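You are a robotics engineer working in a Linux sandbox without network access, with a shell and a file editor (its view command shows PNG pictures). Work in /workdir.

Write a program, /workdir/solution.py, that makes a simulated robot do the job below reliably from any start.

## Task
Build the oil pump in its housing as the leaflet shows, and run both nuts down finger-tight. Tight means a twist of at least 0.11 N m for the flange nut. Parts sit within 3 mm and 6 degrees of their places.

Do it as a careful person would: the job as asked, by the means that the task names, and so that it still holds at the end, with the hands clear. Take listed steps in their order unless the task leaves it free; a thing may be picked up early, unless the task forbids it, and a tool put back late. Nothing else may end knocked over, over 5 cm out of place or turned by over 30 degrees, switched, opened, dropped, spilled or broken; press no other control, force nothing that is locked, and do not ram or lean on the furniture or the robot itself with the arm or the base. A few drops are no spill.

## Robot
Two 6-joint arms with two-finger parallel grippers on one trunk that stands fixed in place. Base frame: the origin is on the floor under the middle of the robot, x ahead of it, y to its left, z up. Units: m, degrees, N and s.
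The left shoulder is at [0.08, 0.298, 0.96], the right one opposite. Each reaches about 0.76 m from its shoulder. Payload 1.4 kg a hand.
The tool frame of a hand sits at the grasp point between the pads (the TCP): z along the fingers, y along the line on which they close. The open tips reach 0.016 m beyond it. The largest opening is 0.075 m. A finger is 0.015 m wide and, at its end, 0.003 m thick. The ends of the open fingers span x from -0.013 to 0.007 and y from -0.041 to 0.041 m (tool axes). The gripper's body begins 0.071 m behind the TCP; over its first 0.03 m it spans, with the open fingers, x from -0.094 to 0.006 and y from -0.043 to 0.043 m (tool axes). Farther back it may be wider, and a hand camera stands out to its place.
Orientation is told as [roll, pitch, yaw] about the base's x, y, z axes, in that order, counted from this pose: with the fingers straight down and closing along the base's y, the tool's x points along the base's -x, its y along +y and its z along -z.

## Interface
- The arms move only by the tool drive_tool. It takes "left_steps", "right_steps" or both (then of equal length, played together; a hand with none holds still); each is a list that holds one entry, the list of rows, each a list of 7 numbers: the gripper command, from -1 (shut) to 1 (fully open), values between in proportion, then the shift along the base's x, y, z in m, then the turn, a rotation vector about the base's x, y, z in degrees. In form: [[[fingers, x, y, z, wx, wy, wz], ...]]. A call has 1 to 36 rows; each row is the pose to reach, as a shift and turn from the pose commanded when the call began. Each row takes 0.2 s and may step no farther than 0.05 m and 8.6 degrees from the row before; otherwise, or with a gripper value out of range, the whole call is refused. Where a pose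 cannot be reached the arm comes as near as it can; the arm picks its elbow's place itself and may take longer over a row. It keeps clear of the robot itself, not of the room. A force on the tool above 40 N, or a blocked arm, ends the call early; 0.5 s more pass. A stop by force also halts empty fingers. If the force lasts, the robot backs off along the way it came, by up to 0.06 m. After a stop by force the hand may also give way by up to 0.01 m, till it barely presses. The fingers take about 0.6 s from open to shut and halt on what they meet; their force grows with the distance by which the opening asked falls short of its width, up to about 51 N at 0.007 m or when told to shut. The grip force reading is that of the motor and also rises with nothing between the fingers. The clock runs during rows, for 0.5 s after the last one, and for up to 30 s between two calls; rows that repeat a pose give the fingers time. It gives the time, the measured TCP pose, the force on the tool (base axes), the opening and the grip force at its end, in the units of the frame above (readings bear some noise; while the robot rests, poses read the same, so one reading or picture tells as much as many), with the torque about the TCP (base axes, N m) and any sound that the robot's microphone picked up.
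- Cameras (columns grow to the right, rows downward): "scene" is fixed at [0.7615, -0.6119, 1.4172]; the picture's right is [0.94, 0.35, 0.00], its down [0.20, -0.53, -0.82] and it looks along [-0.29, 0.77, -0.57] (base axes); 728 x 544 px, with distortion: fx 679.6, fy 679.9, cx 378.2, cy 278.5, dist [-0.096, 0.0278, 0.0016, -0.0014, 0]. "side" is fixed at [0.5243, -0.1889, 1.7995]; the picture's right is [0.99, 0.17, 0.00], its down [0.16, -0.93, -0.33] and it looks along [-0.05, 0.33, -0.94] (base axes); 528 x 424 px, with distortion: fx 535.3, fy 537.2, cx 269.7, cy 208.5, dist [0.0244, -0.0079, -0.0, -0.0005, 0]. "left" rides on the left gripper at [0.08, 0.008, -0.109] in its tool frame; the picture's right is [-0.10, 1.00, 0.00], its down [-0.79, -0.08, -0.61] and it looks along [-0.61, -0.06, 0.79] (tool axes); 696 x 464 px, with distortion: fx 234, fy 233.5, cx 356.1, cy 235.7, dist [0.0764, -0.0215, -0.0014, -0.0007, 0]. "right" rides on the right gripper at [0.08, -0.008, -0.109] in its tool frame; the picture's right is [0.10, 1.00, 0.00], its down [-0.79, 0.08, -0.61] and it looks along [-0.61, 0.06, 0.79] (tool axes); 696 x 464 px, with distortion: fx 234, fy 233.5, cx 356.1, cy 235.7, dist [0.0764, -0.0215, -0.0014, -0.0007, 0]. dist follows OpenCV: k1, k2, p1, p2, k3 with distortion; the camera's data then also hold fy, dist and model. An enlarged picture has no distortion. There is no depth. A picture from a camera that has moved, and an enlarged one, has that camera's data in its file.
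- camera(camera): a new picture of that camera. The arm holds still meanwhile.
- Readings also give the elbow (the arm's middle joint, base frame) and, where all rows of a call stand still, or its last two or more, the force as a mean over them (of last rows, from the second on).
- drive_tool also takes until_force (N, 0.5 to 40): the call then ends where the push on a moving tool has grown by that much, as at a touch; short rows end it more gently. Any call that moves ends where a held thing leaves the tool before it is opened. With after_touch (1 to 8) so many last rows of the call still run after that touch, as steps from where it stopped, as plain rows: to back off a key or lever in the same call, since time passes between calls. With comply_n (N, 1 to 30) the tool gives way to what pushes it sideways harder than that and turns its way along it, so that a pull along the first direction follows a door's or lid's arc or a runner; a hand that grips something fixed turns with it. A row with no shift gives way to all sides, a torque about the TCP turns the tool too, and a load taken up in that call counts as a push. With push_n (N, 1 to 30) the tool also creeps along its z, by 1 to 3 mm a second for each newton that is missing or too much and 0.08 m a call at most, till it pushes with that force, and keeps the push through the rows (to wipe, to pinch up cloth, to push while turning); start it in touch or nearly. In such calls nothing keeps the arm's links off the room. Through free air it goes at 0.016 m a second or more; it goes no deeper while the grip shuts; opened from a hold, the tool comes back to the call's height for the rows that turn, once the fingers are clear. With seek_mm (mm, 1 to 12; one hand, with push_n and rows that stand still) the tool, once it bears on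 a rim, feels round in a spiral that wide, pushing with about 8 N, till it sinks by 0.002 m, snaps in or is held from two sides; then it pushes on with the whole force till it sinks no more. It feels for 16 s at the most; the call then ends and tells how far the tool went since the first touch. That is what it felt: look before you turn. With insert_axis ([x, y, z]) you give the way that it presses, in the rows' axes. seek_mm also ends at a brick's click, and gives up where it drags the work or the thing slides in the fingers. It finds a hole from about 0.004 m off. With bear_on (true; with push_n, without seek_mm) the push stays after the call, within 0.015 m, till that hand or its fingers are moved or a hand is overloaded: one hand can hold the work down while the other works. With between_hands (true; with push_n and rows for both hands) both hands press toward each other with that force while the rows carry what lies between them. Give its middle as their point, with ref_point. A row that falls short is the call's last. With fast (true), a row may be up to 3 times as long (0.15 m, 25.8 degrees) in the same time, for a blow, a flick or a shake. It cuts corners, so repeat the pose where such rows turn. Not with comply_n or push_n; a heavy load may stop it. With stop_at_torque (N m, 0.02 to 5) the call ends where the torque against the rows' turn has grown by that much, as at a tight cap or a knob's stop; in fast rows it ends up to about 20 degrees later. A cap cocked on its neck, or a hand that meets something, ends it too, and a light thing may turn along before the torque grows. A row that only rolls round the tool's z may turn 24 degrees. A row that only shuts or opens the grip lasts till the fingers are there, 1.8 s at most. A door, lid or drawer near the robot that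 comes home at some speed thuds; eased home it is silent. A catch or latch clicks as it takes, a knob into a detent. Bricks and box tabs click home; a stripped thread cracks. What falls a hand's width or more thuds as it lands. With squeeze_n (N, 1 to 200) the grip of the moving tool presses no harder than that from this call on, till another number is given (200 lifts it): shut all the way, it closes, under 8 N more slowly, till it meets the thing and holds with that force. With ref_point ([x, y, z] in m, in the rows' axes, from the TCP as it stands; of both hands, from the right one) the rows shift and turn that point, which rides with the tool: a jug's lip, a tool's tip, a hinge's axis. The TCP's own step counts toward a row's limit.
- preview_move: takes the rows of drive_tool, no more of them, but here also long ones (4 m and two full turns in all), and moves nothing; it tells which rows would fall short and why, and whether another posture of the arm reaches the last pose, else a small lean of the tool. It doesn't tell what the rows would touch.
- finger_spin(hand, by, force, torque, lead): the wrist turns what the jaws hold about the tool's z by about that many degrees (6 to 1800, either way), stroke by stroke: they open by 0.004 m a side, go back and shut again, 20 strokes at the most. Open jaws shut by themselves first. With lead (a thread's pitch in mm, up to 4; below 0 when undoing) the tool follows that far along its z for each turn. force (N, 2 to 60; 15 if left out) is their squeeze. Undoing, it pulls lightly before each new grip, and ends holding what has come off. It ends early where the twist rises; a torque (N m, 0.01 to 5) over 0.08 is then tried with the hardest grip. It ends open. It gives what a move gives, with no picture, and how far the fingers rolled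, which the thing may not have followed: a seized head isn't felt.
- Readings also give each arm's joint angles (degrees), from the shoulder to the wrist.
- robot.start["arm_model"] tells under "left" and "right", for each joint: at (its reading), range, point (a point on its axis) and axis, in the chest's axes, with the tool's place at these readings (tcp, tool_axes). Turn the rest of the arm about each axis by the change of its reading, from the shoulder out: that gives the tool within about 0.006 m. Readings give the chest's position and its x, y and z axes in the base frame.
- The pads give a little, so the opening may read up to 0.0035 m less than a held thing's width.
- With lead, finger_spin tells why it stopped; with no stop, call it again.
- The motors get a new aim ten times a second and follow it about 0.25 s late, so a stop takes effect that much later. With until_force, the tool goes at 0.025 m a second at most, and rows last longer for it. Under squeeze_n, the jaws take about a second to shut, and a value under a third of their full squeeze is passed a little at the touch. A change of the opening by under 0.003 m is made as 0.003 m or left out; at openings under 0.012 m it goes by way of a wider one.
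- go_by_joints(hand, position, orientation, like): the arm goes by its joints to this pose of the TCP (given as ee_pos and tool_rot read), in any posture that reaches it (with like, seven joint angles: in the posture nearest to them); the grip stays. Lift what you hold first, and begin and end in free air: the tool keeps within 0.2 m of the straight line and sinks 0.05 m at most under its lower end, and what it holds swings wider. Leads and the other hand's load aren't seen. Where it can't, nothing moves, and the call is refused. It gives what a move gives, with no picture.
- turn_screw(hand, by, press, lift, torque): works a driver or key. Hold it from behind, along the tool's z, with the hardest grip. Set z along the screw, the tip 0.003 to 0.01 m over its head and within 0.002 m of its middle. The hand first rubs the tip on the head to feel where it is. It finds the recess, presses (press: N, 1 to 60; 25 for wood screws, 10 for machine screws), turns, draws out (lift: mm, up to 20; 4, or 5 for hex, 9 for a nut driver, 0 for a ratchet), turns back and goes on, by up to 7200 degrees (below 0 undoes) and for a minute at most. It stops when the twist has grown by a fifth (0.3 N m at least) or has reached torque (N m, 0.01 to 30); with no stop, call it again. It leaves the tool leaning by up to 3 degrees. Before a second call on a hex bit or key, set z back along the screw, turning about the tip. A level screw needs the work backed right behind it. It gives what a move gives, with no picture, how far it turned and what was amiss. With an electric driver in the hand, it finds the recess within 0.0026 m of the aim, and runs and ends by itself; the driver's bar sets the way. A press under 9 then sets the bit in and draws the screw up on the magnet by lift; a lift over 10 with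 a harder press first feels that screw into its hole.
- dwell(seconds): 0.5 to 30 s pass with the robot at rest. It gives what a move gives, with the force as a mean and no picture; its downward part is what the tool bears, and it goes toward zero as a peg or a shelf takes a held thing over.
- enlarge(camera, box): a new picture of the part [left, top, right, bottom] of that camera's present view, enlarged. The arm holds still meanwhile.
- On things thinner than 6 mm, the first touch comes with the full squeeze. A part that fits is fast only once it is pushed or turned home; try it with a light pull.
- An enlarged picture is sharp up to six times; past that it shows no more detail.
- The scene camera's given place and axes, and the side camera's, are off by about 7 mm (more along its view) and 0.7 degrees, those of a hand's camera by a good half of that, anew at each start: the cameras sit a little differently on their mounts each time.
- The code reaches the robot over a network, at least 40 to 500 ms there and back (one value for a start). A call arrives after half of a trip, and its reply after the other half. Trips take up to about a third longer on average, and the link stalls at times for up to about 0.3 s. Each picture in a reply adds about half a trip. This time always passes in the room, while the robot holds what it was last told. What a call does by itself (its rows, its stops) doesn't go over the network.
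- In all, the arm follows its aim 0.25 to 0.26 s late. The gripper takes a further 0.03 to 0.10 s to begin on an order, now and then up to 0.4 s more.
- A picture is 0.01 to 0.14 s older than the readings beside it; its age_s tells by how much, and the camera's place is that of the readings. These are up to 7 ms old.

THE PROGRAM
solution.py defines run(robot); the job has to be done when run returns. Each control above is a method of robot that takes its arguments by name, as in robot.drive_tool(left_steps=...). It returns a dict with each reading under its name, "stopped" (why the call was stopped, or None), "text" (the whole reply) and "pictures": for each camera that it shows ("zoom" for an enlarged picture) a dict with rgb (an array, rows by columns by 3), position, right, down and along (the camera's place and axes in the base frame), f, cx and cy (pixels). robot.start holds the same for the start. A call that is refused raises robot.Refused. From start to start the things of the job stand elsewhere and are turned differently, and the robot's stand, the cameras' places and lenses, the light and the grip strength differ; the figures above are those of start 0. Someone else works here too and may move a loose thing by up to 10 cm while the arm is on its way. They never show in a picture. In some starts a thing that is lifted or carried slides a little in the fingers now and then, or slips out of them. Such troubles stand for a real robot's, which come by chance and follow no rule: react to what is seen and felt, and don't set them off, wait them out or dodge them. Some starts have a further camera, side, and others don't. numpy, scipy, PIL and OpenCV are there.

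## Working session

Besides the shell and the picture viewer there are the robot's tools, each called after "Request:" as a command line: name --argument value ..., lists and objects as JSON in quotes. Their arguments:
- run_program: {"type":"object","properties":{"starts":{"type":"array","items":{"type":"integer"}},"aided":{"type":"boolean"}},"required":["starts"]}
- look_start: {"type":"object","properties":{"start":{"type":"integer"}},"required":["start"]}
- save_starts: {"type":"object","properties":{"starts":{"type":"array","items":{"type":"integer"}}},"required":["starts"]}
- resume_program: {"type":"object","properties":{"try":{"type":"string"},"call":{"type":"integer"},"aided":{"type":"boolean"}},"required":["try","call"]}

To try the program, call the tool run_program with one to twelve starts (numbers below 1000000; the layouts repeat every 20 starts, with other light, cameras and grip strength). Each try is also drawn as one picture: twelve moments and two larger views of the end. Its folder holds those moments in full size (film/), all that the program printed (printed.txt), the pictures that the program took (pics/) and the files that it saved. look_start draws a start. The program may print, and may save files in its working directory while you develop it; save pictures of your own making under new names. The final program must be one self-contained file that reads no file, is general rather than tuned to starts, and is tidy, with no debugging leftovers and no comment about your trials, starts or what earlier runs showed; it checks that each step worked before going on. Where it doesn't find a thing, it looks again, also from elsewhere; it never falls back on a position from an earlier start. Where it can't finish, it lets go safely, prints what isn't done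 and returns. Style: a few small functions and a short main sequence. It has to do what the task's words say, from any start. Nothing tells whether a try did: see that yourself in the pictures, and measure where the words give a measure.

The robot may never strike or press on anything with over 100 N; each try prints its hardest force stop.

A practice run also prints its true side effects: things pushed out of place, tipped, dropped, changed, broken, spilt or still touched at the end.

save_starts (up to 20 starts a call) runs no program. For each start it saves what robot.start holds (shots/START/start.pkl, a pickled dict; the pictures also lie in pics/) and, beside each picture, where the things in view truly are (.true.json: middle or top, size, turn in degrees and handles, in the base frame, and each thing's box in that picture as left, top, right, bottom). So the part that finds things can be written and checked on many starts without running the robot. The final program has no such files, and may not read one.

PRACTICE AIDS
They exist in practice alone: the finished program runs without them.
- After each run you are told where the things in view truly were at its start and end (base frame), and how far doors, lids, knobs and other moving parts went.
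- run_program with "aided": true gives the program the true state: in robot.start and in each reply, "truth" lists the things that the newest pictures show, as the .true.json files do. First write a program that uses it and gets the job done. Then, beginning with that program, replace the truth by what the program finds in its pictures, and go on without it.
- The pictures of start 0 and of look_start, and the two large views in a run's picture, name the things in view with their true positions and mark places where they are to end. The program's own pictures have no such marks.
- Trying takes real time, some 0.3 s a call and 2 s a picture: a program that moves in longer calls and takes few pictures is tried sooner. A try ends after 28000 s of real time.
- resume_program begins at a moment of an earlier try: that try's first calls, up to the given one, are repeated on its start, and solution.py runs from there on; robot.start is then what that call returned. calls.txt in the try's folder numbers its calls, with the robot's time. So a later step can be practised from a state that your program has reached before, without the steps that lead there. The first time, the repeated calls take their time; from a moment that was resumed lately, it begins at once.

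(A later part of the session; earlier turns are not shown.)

View /workdir/view/a.png

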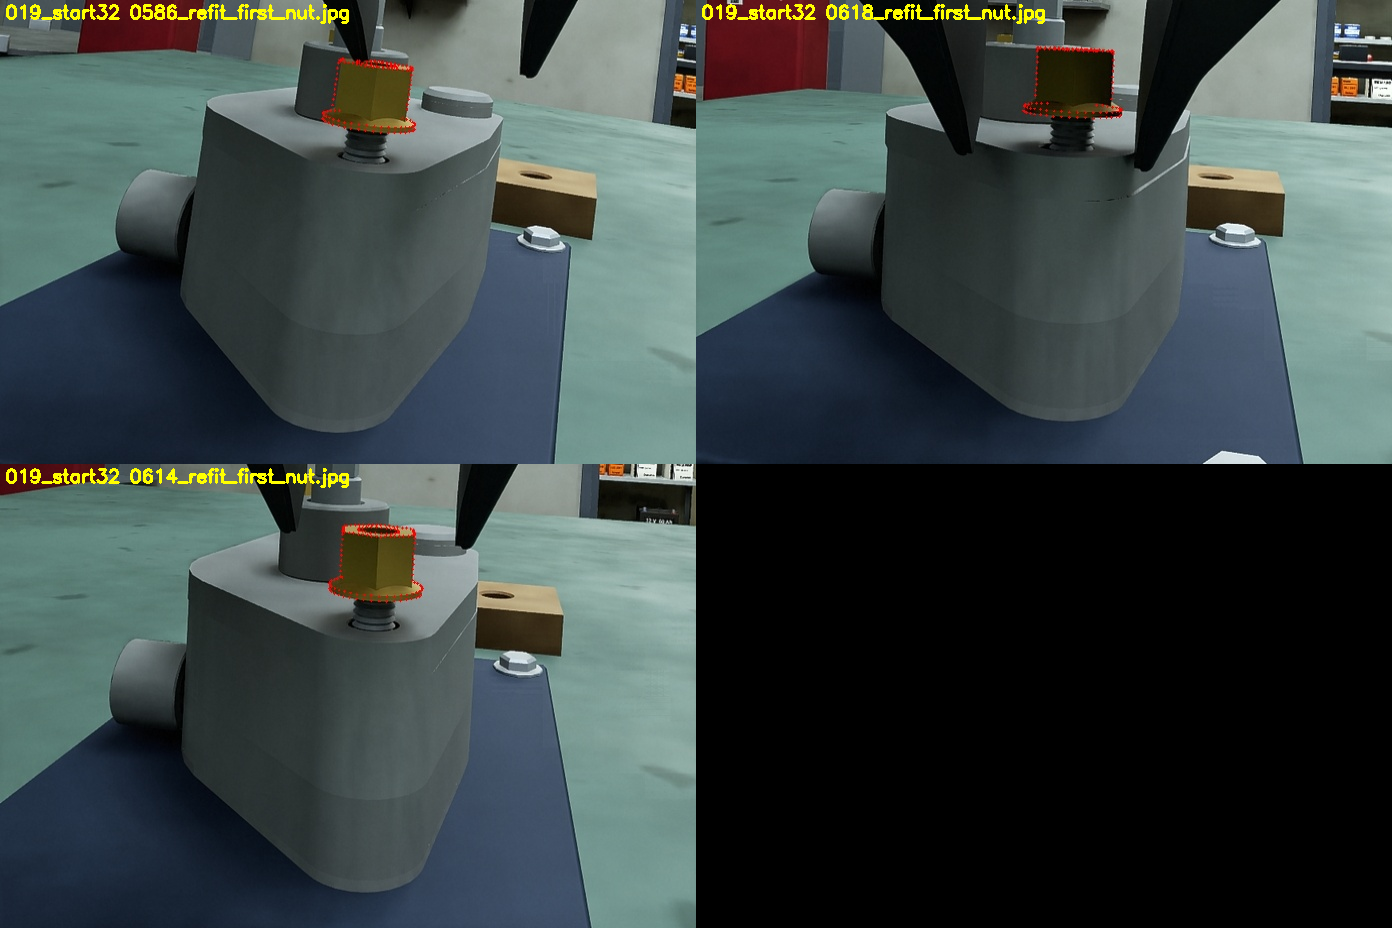

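```bash
cd /workdir; ls; ls src dev; wc -l src/*.py
```

```text
dev
pics
runs
shots
solution.py
src
start0
view
dev:
__pycache__
aims.py
aims17.py
ba.py
ba2.py
ba3.py
ba4.py
ba5.py
bear.py
bear2.py
bear3.py
bear4.py
bear5.py
bearS.py
build.py
c1.py
cal
cal.py
cal2.py
cal3.py
chk.py
collect.py
core.py
core15.py
core17.py
core18.py
core19.py
coreA.py
ed.py
exp.py
exp_nut.py
fr.py
fr2.py
harness.py
jig_ba.pkl
jig_ba2.pkl
k0.py
ke.py
ke2.py
kin.py
kin_obs.pkl
lg
m0.py
mounts.py
nutstat
ortho.py
refits.py
reg.pkl
replay.py
s1.py
sheet.py
smoke.py
sv.pkl
sv14.pkl
sv40.pkl
t1.py
t10.py
t11.py
t2.py
t3.py
t4.py
t5.py
t6.py
t7.py
t8.py
t9.py
util.py
v0.py
v1.py
v2.py

src:
a_geometry.py
b_parts.py
c_vision.py
d_arm.py
e_bench.py
f_motion.py
g_survey.py
h_plan.py
i_handle.py
j_nuts.py
k_main.py
  258 src/a_geometry.py
   96 src/b_parts.py
  181 src/c_vision.py
  325 src/d_arm.py
  111 src/e_bench.py
   90 src/f_motion.py
  132 src/g_survey.py
   85 src/h_plan.py
  175 src/i_handle.py
  100 src/j_nuts.py
   43 src/k_main.py
 1596 total
```

```bash
cd /workdir/src; cat a_*.py b_*.py c_*.py
```

```text
"""Builds the oil pump: outer rotor, inner rotor, plunger, spring, cover, then both nuts.

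Everything is measured against the pump's jig by fitting edge models to pictures. The same
sightings calibrate the soft arms, which are then nudged through their friction to each place.
Lengths are in metres and angles in radians; only the shape tables are in millimetres.
"""
import itertools
from dataclasses import dataclass

import cv2
import numpy as np
from scipy import ndimage
from scipy.spatial import ConvexHull, cKDTree
from scipy.spatial.transform import Rotation

MM, DEG = 0.001, np.pi / 180
X, Y, Z = 0, 1, 2
SAME = np.eye(4)
inv, norm = np.linalg.inv, np.linalg.norm


class Trouble(Exception):
    """A step did not work out."""


# ---------------------------------------------------------------- geometry

def shift(x=0.0, y=0.0, z=0.0):
    pose = np.eye(4)
    pose[:3, 3] = x, y, z
    return pose


def turn(axis, angle):
    """Rotation about a coordinate axis as a pose; an array of angles gives an array of poses."""
    pose = np.tile(SAME, np.shape(angle) + (1, 1))
    i, j = (axis + 1) % 3, (axis + 2) % 3
    pose[..., i, i] = pose[..., j, j] = np.cos(angle)
    pose[..., j, i], pose[..., i, j] = np.sin(angle), -np.sin(angle)
    return pose


def raised(pose, height):
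    return shift(z=height) @ pose


def twist(step):
    """The pose for a shift and a rotation vector."""
    pose = shift(*step[:3])
    pose[:3, :3] = Rotation.from_rotvec(step[3:]).as_matrix()
    return pose


def untwist(pose):
    return np.r_[pose[:3, 3], Rotation.from_matrix(pose[:3, :3]).as_rotvec()]


def gap(start, end):
    """Shift and rotation vector from one pose to another, in base axes."""
    return np.r_[end[:3, 3] - start[:3, 3], untwist(end @ inv(start))[3:]]


def adjoint(pose):
    """Carries small twists from the pose's own frame into its parent's."""
    axes = pose[:3, :3]
    return np.block([[axes, np.cross(pose[:3, 3], axes.T).T], [np.zeros((3, 3)), axes]])


def spread(across, up, tilt, yaw):
    """Covariance of a pose, from standard deviations in millimetres and degrees."""
    return np.diag(np.square([across * MM, across * MM, up * MM, tilt * DEG, tilt * DEG, yaw * DEG]))


def moved(pose, points):
    return points @ np.swapaxes(pose[..., :3, :3], -1, -2) + pose[..., None, :3, 3]


def box(xs, ys, zs):
    return np.array(list(itertools.product(xs, ys, zs)), float)


def unit(vectors):
    return vectors / (norm(vectors, axis=-1, keepdims=True) + 1e-12)


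def wrapped(angle, period=2 * np.pi):
    return (angle + period / 2) % period - period / 2


def heading(vector):
    return np.arctan2(vector[1], vector[0])


# ---------------------------------------------------------------- shapes (millimetres)

def ring(radius, x=0.0, y=0.0, corners=60, phase=0.0):
    angles = np.arange(corners) * 2 * np.pi / corners + phase * DEG
    return np.c_[x + radius * np.cos(angles), y + radius * np.sin(angles)]


def rectangle(half_x, half_y):
    return np.array([[1.0, -1], [1, 1], [-1, 1], [-1, -1]]) * [half_x, half_y]


def belt(*circles):
    """The outline of a belt laid anticlockwise round circles given as (radius, x, y)."""
    circles = np.array(circles, float)
    steps = np.roll(circles, -1, 0) - circles
    leave = heading(steps.T[1:]) - np.arccos(-steps[:, 0] / norm(steps[:, 1:], axis=1))
    arcs = [a + np.linspace(0, (b - a) % (2 * np.pi), 14) for a, b in zip(np.roll(leave, 1), leave)]
    return np.vstack([c[1:] + c[0] * np.c_[np.cos(arc), np.sin(arc)] for c, arc in zip(circles, arcs)])


def carved(centres, radius, limit):
    """What is left of a disc of radius `limit` when circles are cut out of its rim."""
    rays = ring(1, corners=240)
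    along = rays @ centres.T
    chord = along ** 2 - (centres ** 2).sum(1) + radius ** 2
    hits = np.where((chord > 0) & (along > 0), along - np.sqrt(abs(chord)), limit)
    return rays * np.minimum(hits.min(1), limit)[:, None]


def walk(outline, count):
    """Evenly spaced points on an outline, with their tangents."""
    steps = np.roll(outline, -1, 0) - outline
    marks = np.r_[0, np.cumsum(norm(steps, axis=1))]
    at = (np.arange(count) + 0.5) * marks[-1] / count
    i = np.searchsorted(marks, at) - 1
    return outline[i] + unit(steps)[i] * (at - marks[i])[:, None], unit(steps)[i]


def layers(outline, *heights):
    return np.vstack([np.c_[outline, np.full(len(outline), z)] for z in heights])


def perimeter(outline):
    return norm(np.roll(outline, -1, 0) - outline, axis=1).sum()


class Body:
    """A solid of upright prisms (outline, bottom, top, flags, samples round the outline).

    Flags: t, b and s if its top rim, bottom rim and sides show as edges; h for a hole;
    m for a mere marking. Of a rounded body only the silhouette shows.
    """
    CELL = 0.5

    def __init__(self, *prisms, rounded=False):
        self.prisms, self.rounded = prisms, rounded
        rims, skin = [], []
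        for outline, bottom, top, flags, count in prisms:
            points, tangents = walk(outline, count)
            for flag, z, facing in ('t', top, 1), ('b', bottom, -1):
                if flag in flags:
                    facing *= not set('hm') & set(flags)
                    rims.append(np.c_[layers(points, z) * MM, layers(tangents, 0), np.full(count, facing)])
            if 'm' not in flags:
                heights = np.linspace(bottom, top, int((top - bottom) / 4) + 2)
                skin.append(layers(walk(outline, int(perimeter(outline) / 3))[0], *heights))
        self.rims, self.skin = np.vstack(rims), np.vstack(skin) * MM
        self.low, self.high = self.skin.min(0) / MM - 2, self.skin.max(0) / MM + 2
        self.middle = self.skin.mean(0)
        self.radius = norm(self.skin - self.middle, axis=1).max()
        self.solid = np.zeros(((self.high - self.low) / self.CELL).astype(int)[::-1] + 2, bool)
        for outline, bottom, top, flags, _ in prisms:
            mask = np.zeros(self.solid.shape[1:], np.uint8)
            cv2.fillPoly(mask, [np.round((outline - self.low[:2]) / self.CELL * 16).astype(np.int32)], 1, shift=4)
            a, b = (round((z - self.low[Z]) / self.CELL) for z in (bottom, top))
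            if 'h' in flags:
                self.solid[a:b + 1] &= mask == 0
            elif 'm' not in flags:
                self.solid[a:b] |= cv2.erode(mask, np.ones((3, 3))) > 0

    def edges(self, eye):
        """Points and tangents on the rims that face the eye and on the sides' silhouettes."""
        points, tangents, facing = self.rims[:, :3], self.rims[:, 3:6], self.rims[:, 6]
        sight = eye - points
        end, side = sight[:, Z] * facing > 0, np.cross(sight, tangents)[:, Z] > 0
        shown = (facing == 0) | (end ^ side if self.rounded else end | side)
        points, tangents = [points[shown]], [tangents[shown]]
        for outline, bottom, top, flags, count in self.prisms:
            if 's' in flags:
                steps, sight = np.roll(outline, -1, 0) - outline, eye[:2] / MM - outline
                front = sight[:, X] * steps[:, Y] > sight[:, Y] * steps[:, X]
                count = max(2, int((top - bottom) * count / perimeter(outline)))
                heights = bottom + (top - bottom) * (np.arange(count) + 0.5) / count
                points.append(layers(outline[front != np.roll(front, 1)], *heights) * MM)
                tangents.append(np.tile([0, 0, 1.0], (len(points[-1]), 1)))
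        return np.vstack(points), np.vstack(tangents)

    def hides(self, points, eye):
        points, eye = points / MM, eye / MM
        rays = unit(eye - points) + 1e-9
        a, b = (self.low - points) / rays, (self.high - points) / rays
        enter = np.maximum(np.minimum(a, b).max(1), 1.0)
        leave = np.minimum(np.maximum(a, b).min(1), norm(eye - points, axis=1))
        hit = leave > enter
        along = enter[hit, None] + (leave - enter)[hit, None] * np.linspace(0, 1, 50) ** 1.3
        cell = ((points[hit, None] + along[..., None] * rays[hit, None] - self.low) / self.CELL + 0.5).astype(int)
        hit[hit] = self.solid[cell[..., Z], cell[..., Y], cell[..., X]].any(1)
        return hit

    def heights(self, points):
        """How high the solid stands under each point; 0 beside it."""
        levels = np.arange(1, len(self.solid) + 1, dtype=np.float32) * self.CELL + self.low[Z]
        cells = (points[..., :2] / MM - self.low[:2]) / self.CELL
        return ndimage.map_coordinates((self.solid.T * levels).max(-1), np.moveaxis(cells, -1, 0), order=0) * MM


class Block:
    """A convex solid, given by its corners."""

    def __init__(self, corners):
        self.faces = ConvexHull(np.array(corners) * MM).equations

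    def hides(self, points, eye):
        outside = points @ self.faces[:, :3].T + self.faces[:, 3]
        rate = (eye - points) @ self.faces[:, :3].T + 1e-12
        crossing = -outside / rate
        return np.where(rate < 0, crossing, 0).max(1) < np.where(rate > 0, crossing, 1).min(1)


class Wire:
    """Bare straight edges, given as (from, to, samples)."""

    def __init__(self, *lines):
        self.points = np.vstack([np.linspace(a, b, 2 * n + 1)[1::2] for a, b, n in lines]) * MM
        self.tangents = np.vstack([np.tile(unit(np.subtract(b, a)), (n, 1)) for a, b, n in lines])

    def edges(self, eye):
        return self.points, self.tangents

    def hides(self, points, eye):
        return np.zeros(len(points), bool)


class Screen:
    """A body that only blocks the view."""

    def __init__(self, body):
        self.hides = body.hides

    def edges(self, eye):
        return np.zeros((2, 0, 3))


def placed(pose, things):
    """Things are lists of (shape, pose); this moves them all."""
    return [(shape, pose @ at) for shape, at in things]


def in_sight(points, eye, blockers):
    shown = np.ones(points.shape[:-1], bool)
    for shape, pose in blockers:
        shown[shown] = ~shape.hides(moved(inv(pose), points[shown]), moved(inv(pose), eye[None])[0])
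    return shown


# ---------------------------------------------------------------- the pump

BENCH_HEIGHT = 0.74
LEAFLET, NEIGHBOUR = 0.195, (0.34, -0.105)  # where the leaflet and the next workplace begin, in the jig's frame
PLATE, DECK, FLOOR, STUD_TOP = 8.0, 44.5, 24.5, 65.5
STUDS, BORE, SHAFT = ((47, 17), (-47, -17)), (-40, 20), (3.5, 0)
CASING = belt((35, 0, 0), (12, *STUDS[0]), (35, 0, 0), (14, *BORE), (12, *STUDS[1]))
ROLLING = ring(21, corners=720) + ring(3.5, corners=720)[np.arange(720) * 5 % 720]

JIG = Body(
    (rectangle(84.75, 57.45), 0, PLATE, 't', 110), (CASING, PLATE, DECK, 'ts', 130),
    (rectangle(10, 10) + (8, -39), 14, 34, '', 4),
    (ring(26.25), FLOOR, DECK - 1.28, 'htb', 50), (ring(27.35), DECK - 1, DECK, 'ht', 60),
    (ring(7.2, *BORE), 10, DECK - 1.28, 'ht', 20), (ring(8.28, *BORE), DECK - 1, DECK, 'ht', 24),
    (ring(6.15, *SHAFT), 15, FLOOR - 0.6, 'ht', 16), (ring(6.7, *SHAFT), FLOOR - 1, FLOOR, 'ht', 16),
    *[(ring(3.9, *at), DECK, STUD_TOP - 1, 's', 14) for at in STUDS],
    *[(ring(3.0, *at), 0, STUD_TOP, 'mt', 12) for at in STUDS],
    *[(ring(7.92, *at), PLATE, 9.5, 't', 16) for at in rectangle(75, 48)],
    *[(ring(5.8, *at, 6, 30), PLATE, 14, '', 12) for at in rectangle(75, 48)])
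HOLDER = Body((rectangle(26, 26), 0, 16, 'tbs', 80), (ring(6.5), 5, 16, 'ht', 20))
OUTER_ROTOR = Body(
    (ring(26), 0.8, 19.3, 'tbs', 70), (ring(25.5), 19.3, 19.8, 't', 70),
    (carved(ring(21.15, corners=5, phase=36), 8.2, 20.4), 0, 19.8, 'htb', 110))
INNER_ROTOR = Body(
    (carved(ROLLING, 8.4, 20), 7.8, 27.6, 'tbs', 80), (ring(6), 27.6, 57.4, 'ts', 24),
    (ring(5.45, corners=6), 57.4, 67.8, 'ts', 24), (ring(6), 1.6, 7.8, 'bs', 24))
PLUNGER = Body(
    (ring(6.95), 0.8, 7.5, 'tbs', 40), (ring(6.95), 12.5, 19.25, 'tbs', 40), (ring(6.2), 0, 20.1, 't', 80))
SPRING = Body((ring(6.25), 0.2, 21.8, 'tbs', 48), rounded=True)
COVER = Body(
    (CASING, 0, 7.05, 'tbs', 130), (ring(10.5, *BORE), 7.05, 11.6, 'tbs', 24),
    (ring(12.95, *SHAFT), 7.05, 23.5, 'tbs', 36), (ring(12.45, *SHAFT), 7.05, 24, 't', 36),
    (ring(6.6, *SHAFT), 0, 24, 'ht', 24), *[(ring(4.67, *at), 0, 7.05, 'ht', 18) for at in STUDS])
NUT = Body(
    (ring(8.6), 0, 0.87, 'tb', 40), (ring(7.53, corners=6, phase=30), 2.5, 11, 'ts', 48),
    (ring(3.8), 0, 11, 'ht', 24))


@dataclass(eq=False)
class Part:
    """A loose thing. Sizes are in millimetres; heights are those of its underside above the bench."""
    name: str
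    body: Body
    colour: str
    period: int  # degrees after which it looks the same again; 0 if round
    seat: tuple = (0, 0, 0)  # where it belongs on the jig
    gates: tuple = ()  # heights at which it enters something
    release: float = 0  # height to which it is led
    width: float = 0  # between the pads
    tips: float = 0  # of the fingertips above its underside
    axis: tuple = (0, 0)  # of what the pads take hold of
    pose: np.ndarray = None
    seated: bool = False
    tried: tuple = ()  # tool poses of earlier goes at it

    @property
    def things(self):
        return [(self.body, SAME)]

    @property
    def keyed(self):
        """Whether it matters how the part is turned in its seat."""
        return self.period > 60

    def lost(self, why):
        """Forgets where the part is, so that it is looked for afresh, and gives the trouble to raise."""
        self.pose = None
        return Trouble(f'the {self.name} {why}')

    def around(self, margin):
        """The corners of a box round the part."""
        return moved(self.pose, box(*np.c_[self.body.low * MM - margin, self.body.high * MM + margin]))

    def covers(self, spot):
        return norm((moved(self.pose, self.body.skin) - spot)[:, :2], axis=1).min() < 0.22 * self.body.radius + 5 * MM

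    def rests(self, spot, step):
        """The poses in which it may stand at a spot, and those in which it may lie there."""
        tall = self.body.high[Z] > 2 * self.body.high[X]
        standing = turn(Z, np.arange(0, self.period or 1, step) * DEG)
        lying = turn(Z, np.arange(0, 360 * tall, step) * DEG) @ turn(Y, 90 * DEG) @ turn(Z, 45 * DEG)
        return [[shift(*spot - [*pose[:2, :3] @ self.body.middle, moved(pose, self.body.skin)[:, Z].min() * lies]) @ pose
                 for pose in poses] for lies, poses in enumerate((standing, lying))]


def pump_parts():
    """The parts in the leaflet's order; a nut's seat is the start of its thread."""
    return [Part('outer rotor', OUTER_ROTOR, 'grey', 72, (0, 0, FLOOR), (DECK,), 37.5, 52, 9),
            Part('inner rotor', INNER_ROTOR, 'grey', 90, (*SHAFT, 16.7), (36.5,), 18.5, 12, 38),
            Part('plunger', PLUNGER, 'yellow', 0, (*BORE, 10), (DECK,), 37.5, 13.9, 9.5),
            Part('spring', SPRING, 'blue', 0, (*BORE, 30), (DECK,), 36.5, 13, 10.5),
            Part('cover', COVER, 'grey', 360, (0, 0, DECK), (84.5, STUD_TOP), 46, 25.9, 12.5, SHAFT),
            Part('first nut', NUT, 'yellow', 60, (*STUDS[0], 58.7), (STUD_TOP,), 56, 13, 3.2),
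            Part('second nut', NUT, 'yellow', 60, (*STUDS[1], 58.7), (STUD_TOP,), 56, 13, 3.2)]


# ---------------------------------------------------------------- pictures

# Log ratios of red and of blue to green, counted from those of the bench.
COLOURS = dict(bench=(0, 0), navy=(0.04, 0.29), blue=(-0.22, 0.48), grey=(0.15, 0.09), wood=(0.37, -0.25), yellow=(0.22, -0.4))
DARK = -0.35  # steel that mirrors the bench has its tint, but is at least this much darker


class View:
    """A picture with its lens, the best known pose of its camera and the hands that were in the way."""

    def __init__(self, picture):
        self.rgb = picture['rgb']
        self.size = np.array(self.rgb.shape[1::-1])
        self.focal = np.array([picture['f'], picture.get('fy', picture['f'])])
        self.centre = np.array([picture['cx'], picture['cy']])
        self.dist = picture.get('dist')
        u, _, v = np.linalg.svd(np.array([picture['right'], picture['down'], picture['along']]).T)
        self.pose = shift(*picture['position'])
        self.pose[:3, :3] = u @ v
        self.hands, self.cache = [], {}

    def lens(self, points):
        """Pixels of points given in the camera's frame."""
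        depth = np.maximum(points[..., Z], MM)
        x, y = points[..., X] / depth, points[..., Y] / depth
        if self.dist is not None:
            k1, k2, p1, p2, _ = self.dist
            r2 = np.minimum(x * x + y * y, 3.3)
            gain = 1 + k1 * r2 + k2 * r2 * r2 + 2 * (p1 * np.clip(y, -2, 2) + p2 * np.clip(x, -2, 2))
            x, y = x * gain + p2 * r2, y * gain + p1 * r2
        return np.stack([x, y], -1) * self.focal + self.centre

    def project(self, points):
        return self.lens(moved(inv(self.pose), points))

    def frames(self, pixels):
        return ((pixels > 3) & (pixels < self.size - 4)).all(-1)

    def tints(self, points):
        """Red to green, blue to green and green at some points, as logarithms, and which points are in the picture."""
        pixels = self.project(points)
        column, row = np.clip(pixels + 0.5, 0, self.size - 1).astype(int).T
        r, g, b = np.log(cv2.GaussianBlur(self.rgb, (0, 0), 0.7)[row, column] + 8.0).T
        return np.stack([r - g, b - g, g], -1), self.frames(pixels)

    def colours(self, points, blockers):
        """The colour's name at each point that is in sight; the greenest part of the bench sets the white balance."""
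        ground, framed = self.tints(box(np.arange(0.25, 0.7, 0.01), np.arange(-0.4, 0.5, 0.01), [BENCH_HEIGHT]))
        greenest = np.argsort(ground[:, :2].sum(1) + 9 * ~framed)[:framed.sum() // 2 + 1]
        tints, framed = self.tints(points)
        tints -= np.median(ground[greenest], axis=0)
        names = np.array(list(COLOURS))[norm(tints[..., None, :2] - list(COLOURS.values()), axis=-1).argmin(-1)]
        names[(names == 'bench') & (tints[..., 2] < DARK)] = 'grey'
        return np.where(framed & in_sight(points, self.pose[:3, 3], [*self.hands, *blockers]), names, '')

    def pixels_per_metre(self, pose):
        return self.focal[0] / max((inv(self.pose) @ pose)[Z, 3], 0.03)

    def leverage(self, pose):
        """The weight of shifts at a pose: the squared angle by which they show."""
        ray = pose[:3, 3] - self.pose[:3, 3]
        return (np.eye(3) - np.outer(unit(ray), unit(ray))) / (ray @ ray)

    def outline(self, things, blockers):
        """The visible edge points of things, with their pixels and their normals in the picture."""
        points, ahead = [], []
        for shape, pose in things:
            at, tangents = shape.edges((inv(pose) @ self.pose)[:3, 3])
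            points.append(moved(pose, at))
            ahead.append(moved(pose, at + tangents * 0.1 * MM))
        points, ahead = np.vstack(points), np.vstack(ahead)
        shown = self.frames(self.project(points)) & in_sight(points, self.pose[:3, 3], [*self.hands, *things, *blockers])
        pixels = self.project(points[shown])
        return points[shown], pixels, unit(self.project(ahead[shown]) - pixels)[:, ::-1] * [1, -1]

    def edges_across(self, pixels, normals, reach):
        """Offsets and weights of the picture's edges along each normal."""
        blur = 0.8 if reach < 8 else 1.3
        if blur not in self.cache:
            self.cache[blur] = cv2.GaussianBlur(self.rgb.astype(np.float32), (0, 0), blur)
        steps, profile = np.arange(-reach - 2, reach + 3), 0
        for aside in -1.5, 0, 1.5:
            at = (pixels + aside * normals[:, ::-1] * [1, -1])[:, None] + steps[:, None] * normals[:, None]
            profile += cv2.remap(self.cache[blur], at.astype(np.float32), None, cv2.INTER_LINEAR,
                                 borderMode=cv2.BORDER_REPLICATE) / 3
        slope = norm(profile[:, 2:] - profile[:, :-2], axis=-1)
        a, b, c = slope[:, :-2], slope[:, 1:-1], slope[:, 2:]
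        peak = (b > a) & (b >= c) & (b > 5)
        offsets = steps[2:-2] + np.where(peak, 0.5 * (a - c) / np.minimum(a - 2 * b + c, -1e-6), 0)
        return offsets, peak * b * b / (b * b + 15 ** 2)

    def edge_maps(self, scale):
        """Edge strength in eight directions, in a picture shrunk by `scale`."""
        if scale not in self.cache:
            small = cv2.resize(self.rgb, None, fx=1 / scale, fy=1 / scale, interpolation=cv2.INTER_AREA)
            small = cv2.GaussianBlur(small.astype(np.float32), (0, 0), 0.8)
            dx, dy = cv2.Sobel(small, -1, 1, 0) / 8, cv2.Sobel(small, -1, 0, 1) / 8
            xx, yy, xy = (dx * dx).sum(-1), (dy * dy).sum(-1), (dx * dy).sum(-1)
            self.cache[scale] = np.array([
                cv2.GaussianBlur(((xx - yy) * c + 2 * xy * s) / (xx + yy + 60), (0, 0), 0.8)
                for c, s in ring(1, corners=8)], np.float32)
        return self.cache[scale]

    def slide(self, things, blockers, reach):
        """Slides the outline over the picture: (score, shift square to the view) of its best place."""
        _, pixels, normals = self.outline(things, blockers)
        if len(pixels) < 12:
            return 0.0, np.zeros(3)
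        density = self.pixels_per_metre(things[0][1])
        scale = int(np.clip(np.ptp(pixels, axis=0).max() / 50, 1, 6))
        half = int(min(reach * density, 300) / scale) + 1
        maps = np.pad(self.edge_maps(scale), ((0, 0), (half, half + 2), (half, half + 2)))
        cells = np.round((pixels + 0.5) / scale - 0.5).astype(int)
        ways = np.round(heading(normals.T) * 8 / np.pi).astype(int) % 8
        score = sum(maps[w, y:y + 2 * half + 1, x:x + 2 * half + 1] for (x, y), w in zip(cells, ways))
        best = np.array(np.unravel_index(score.argmax(), score.shape)[::-1]) - half
        return score.max() / (len(pixels) + 10), self.pose[:3, :2] @ best * scale / density


@dataclass
class Fit:
    pose: np.ndarray
    cov: np.ndarray
    shares: list

    @property
    def quality(self):
        """The share of the model's visible edges that the pictures confirm."""
        return float(np.mean(self.shares)) if self.shares else 0.0


def best(fits):
    return max(fits, key=lambda fit: fit.quality)


def fit_edges(views, things, pose, cov, blockers=(), reaches=(14, 8, 5, 3, 3), prior=None):
    """Refines the pose of things until their edges lie on those in the views.

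    `cov` tells how far it may be from the prior pose, in base axes about its own origin.
    """
    prior, stiffness = pose if prior is None else prior, inv(cov)
    for reach in reaches:
        found = []
        for view in views:
            points, pixels, normals = view.outline(placed(pose, things), blockers)
            if len(points) >= 12:
                found.append((view, moved(inv(pose), points), pixels, normals,
                              *view.edges_across(pixels, normals, reach)))
        for width in reach * np.array([0.6, 0.4, 0.25]):
            seen, pull, shares = np.eye(6), stiffness @ gap(pose, prior), []
            for view, points, pixels, normals, offsets, weights in found:
                points = moved(pose, points)
                now = view.project(points)
                rate = ((view.project(points + 1e-5 * np.eye(3)[:, None]) - now) * normals).sum(-1).T / 1e-5
                rate = np.c_[rate, np.cross(points - pose[:3, 3], rate)]
                miss = offsets - ((now - pixels) * normals).sum(1)[:, None]
                weight = weights / (1 + (miss / width) ** 2) ** 2
                best = np.arange(len(points)), weight.argmax(1)
                miss, weight = miss[best], weight[best]
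                seen += (rate.T * weight) @ rate / (2 * width) ** 2
                pull += rate.T @ (weight * miss) / (2 * width) ** 2
                close = np.clip(0.2 * MM * view.pixels_per_metre(pose), 1.0, 2.0)
                shares.append(np.mean(((abs(offsets - ((now - pixels) * normals).sum(1)[:, None]) < close)
                                       & (weights > 0)).any(1)))
            step = np.linalg.solve(seen + stiffness, pull)
            pose = shift(*pose[:3, 3]) @ twist(step) @ shift(*-pose[:3, 3]) @ pose
    return Fit(pose, inv(seen), shares)


def locate(views, things, pose, cov, blockers, reach):
    """Like fit_edges, for things whose outline may show as far as `reach` from where it is expected."""
    stiffness, pull = inv(cov[:3, :3]) * (0.04 * DEG) ** 2, np.zeros(3)
    for view in views:
        score, offset = view.slide(placed(pose, things), blockers, reach)
        stiffness += score * view.leverage(pose)
        pull += score * view.leverage(pose) @ offset
    slid, near, far = shift(*np.linalg.solve(stiffness, pull)) @ pose, (6, 4, 3), (20, 12, 7, 4, 3)
    return best(fit_edges(views, things, start, cov, blockers, reaches, pose)
                for start, reaches in ((pose, near), (pose, far), (slid, far)))
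```

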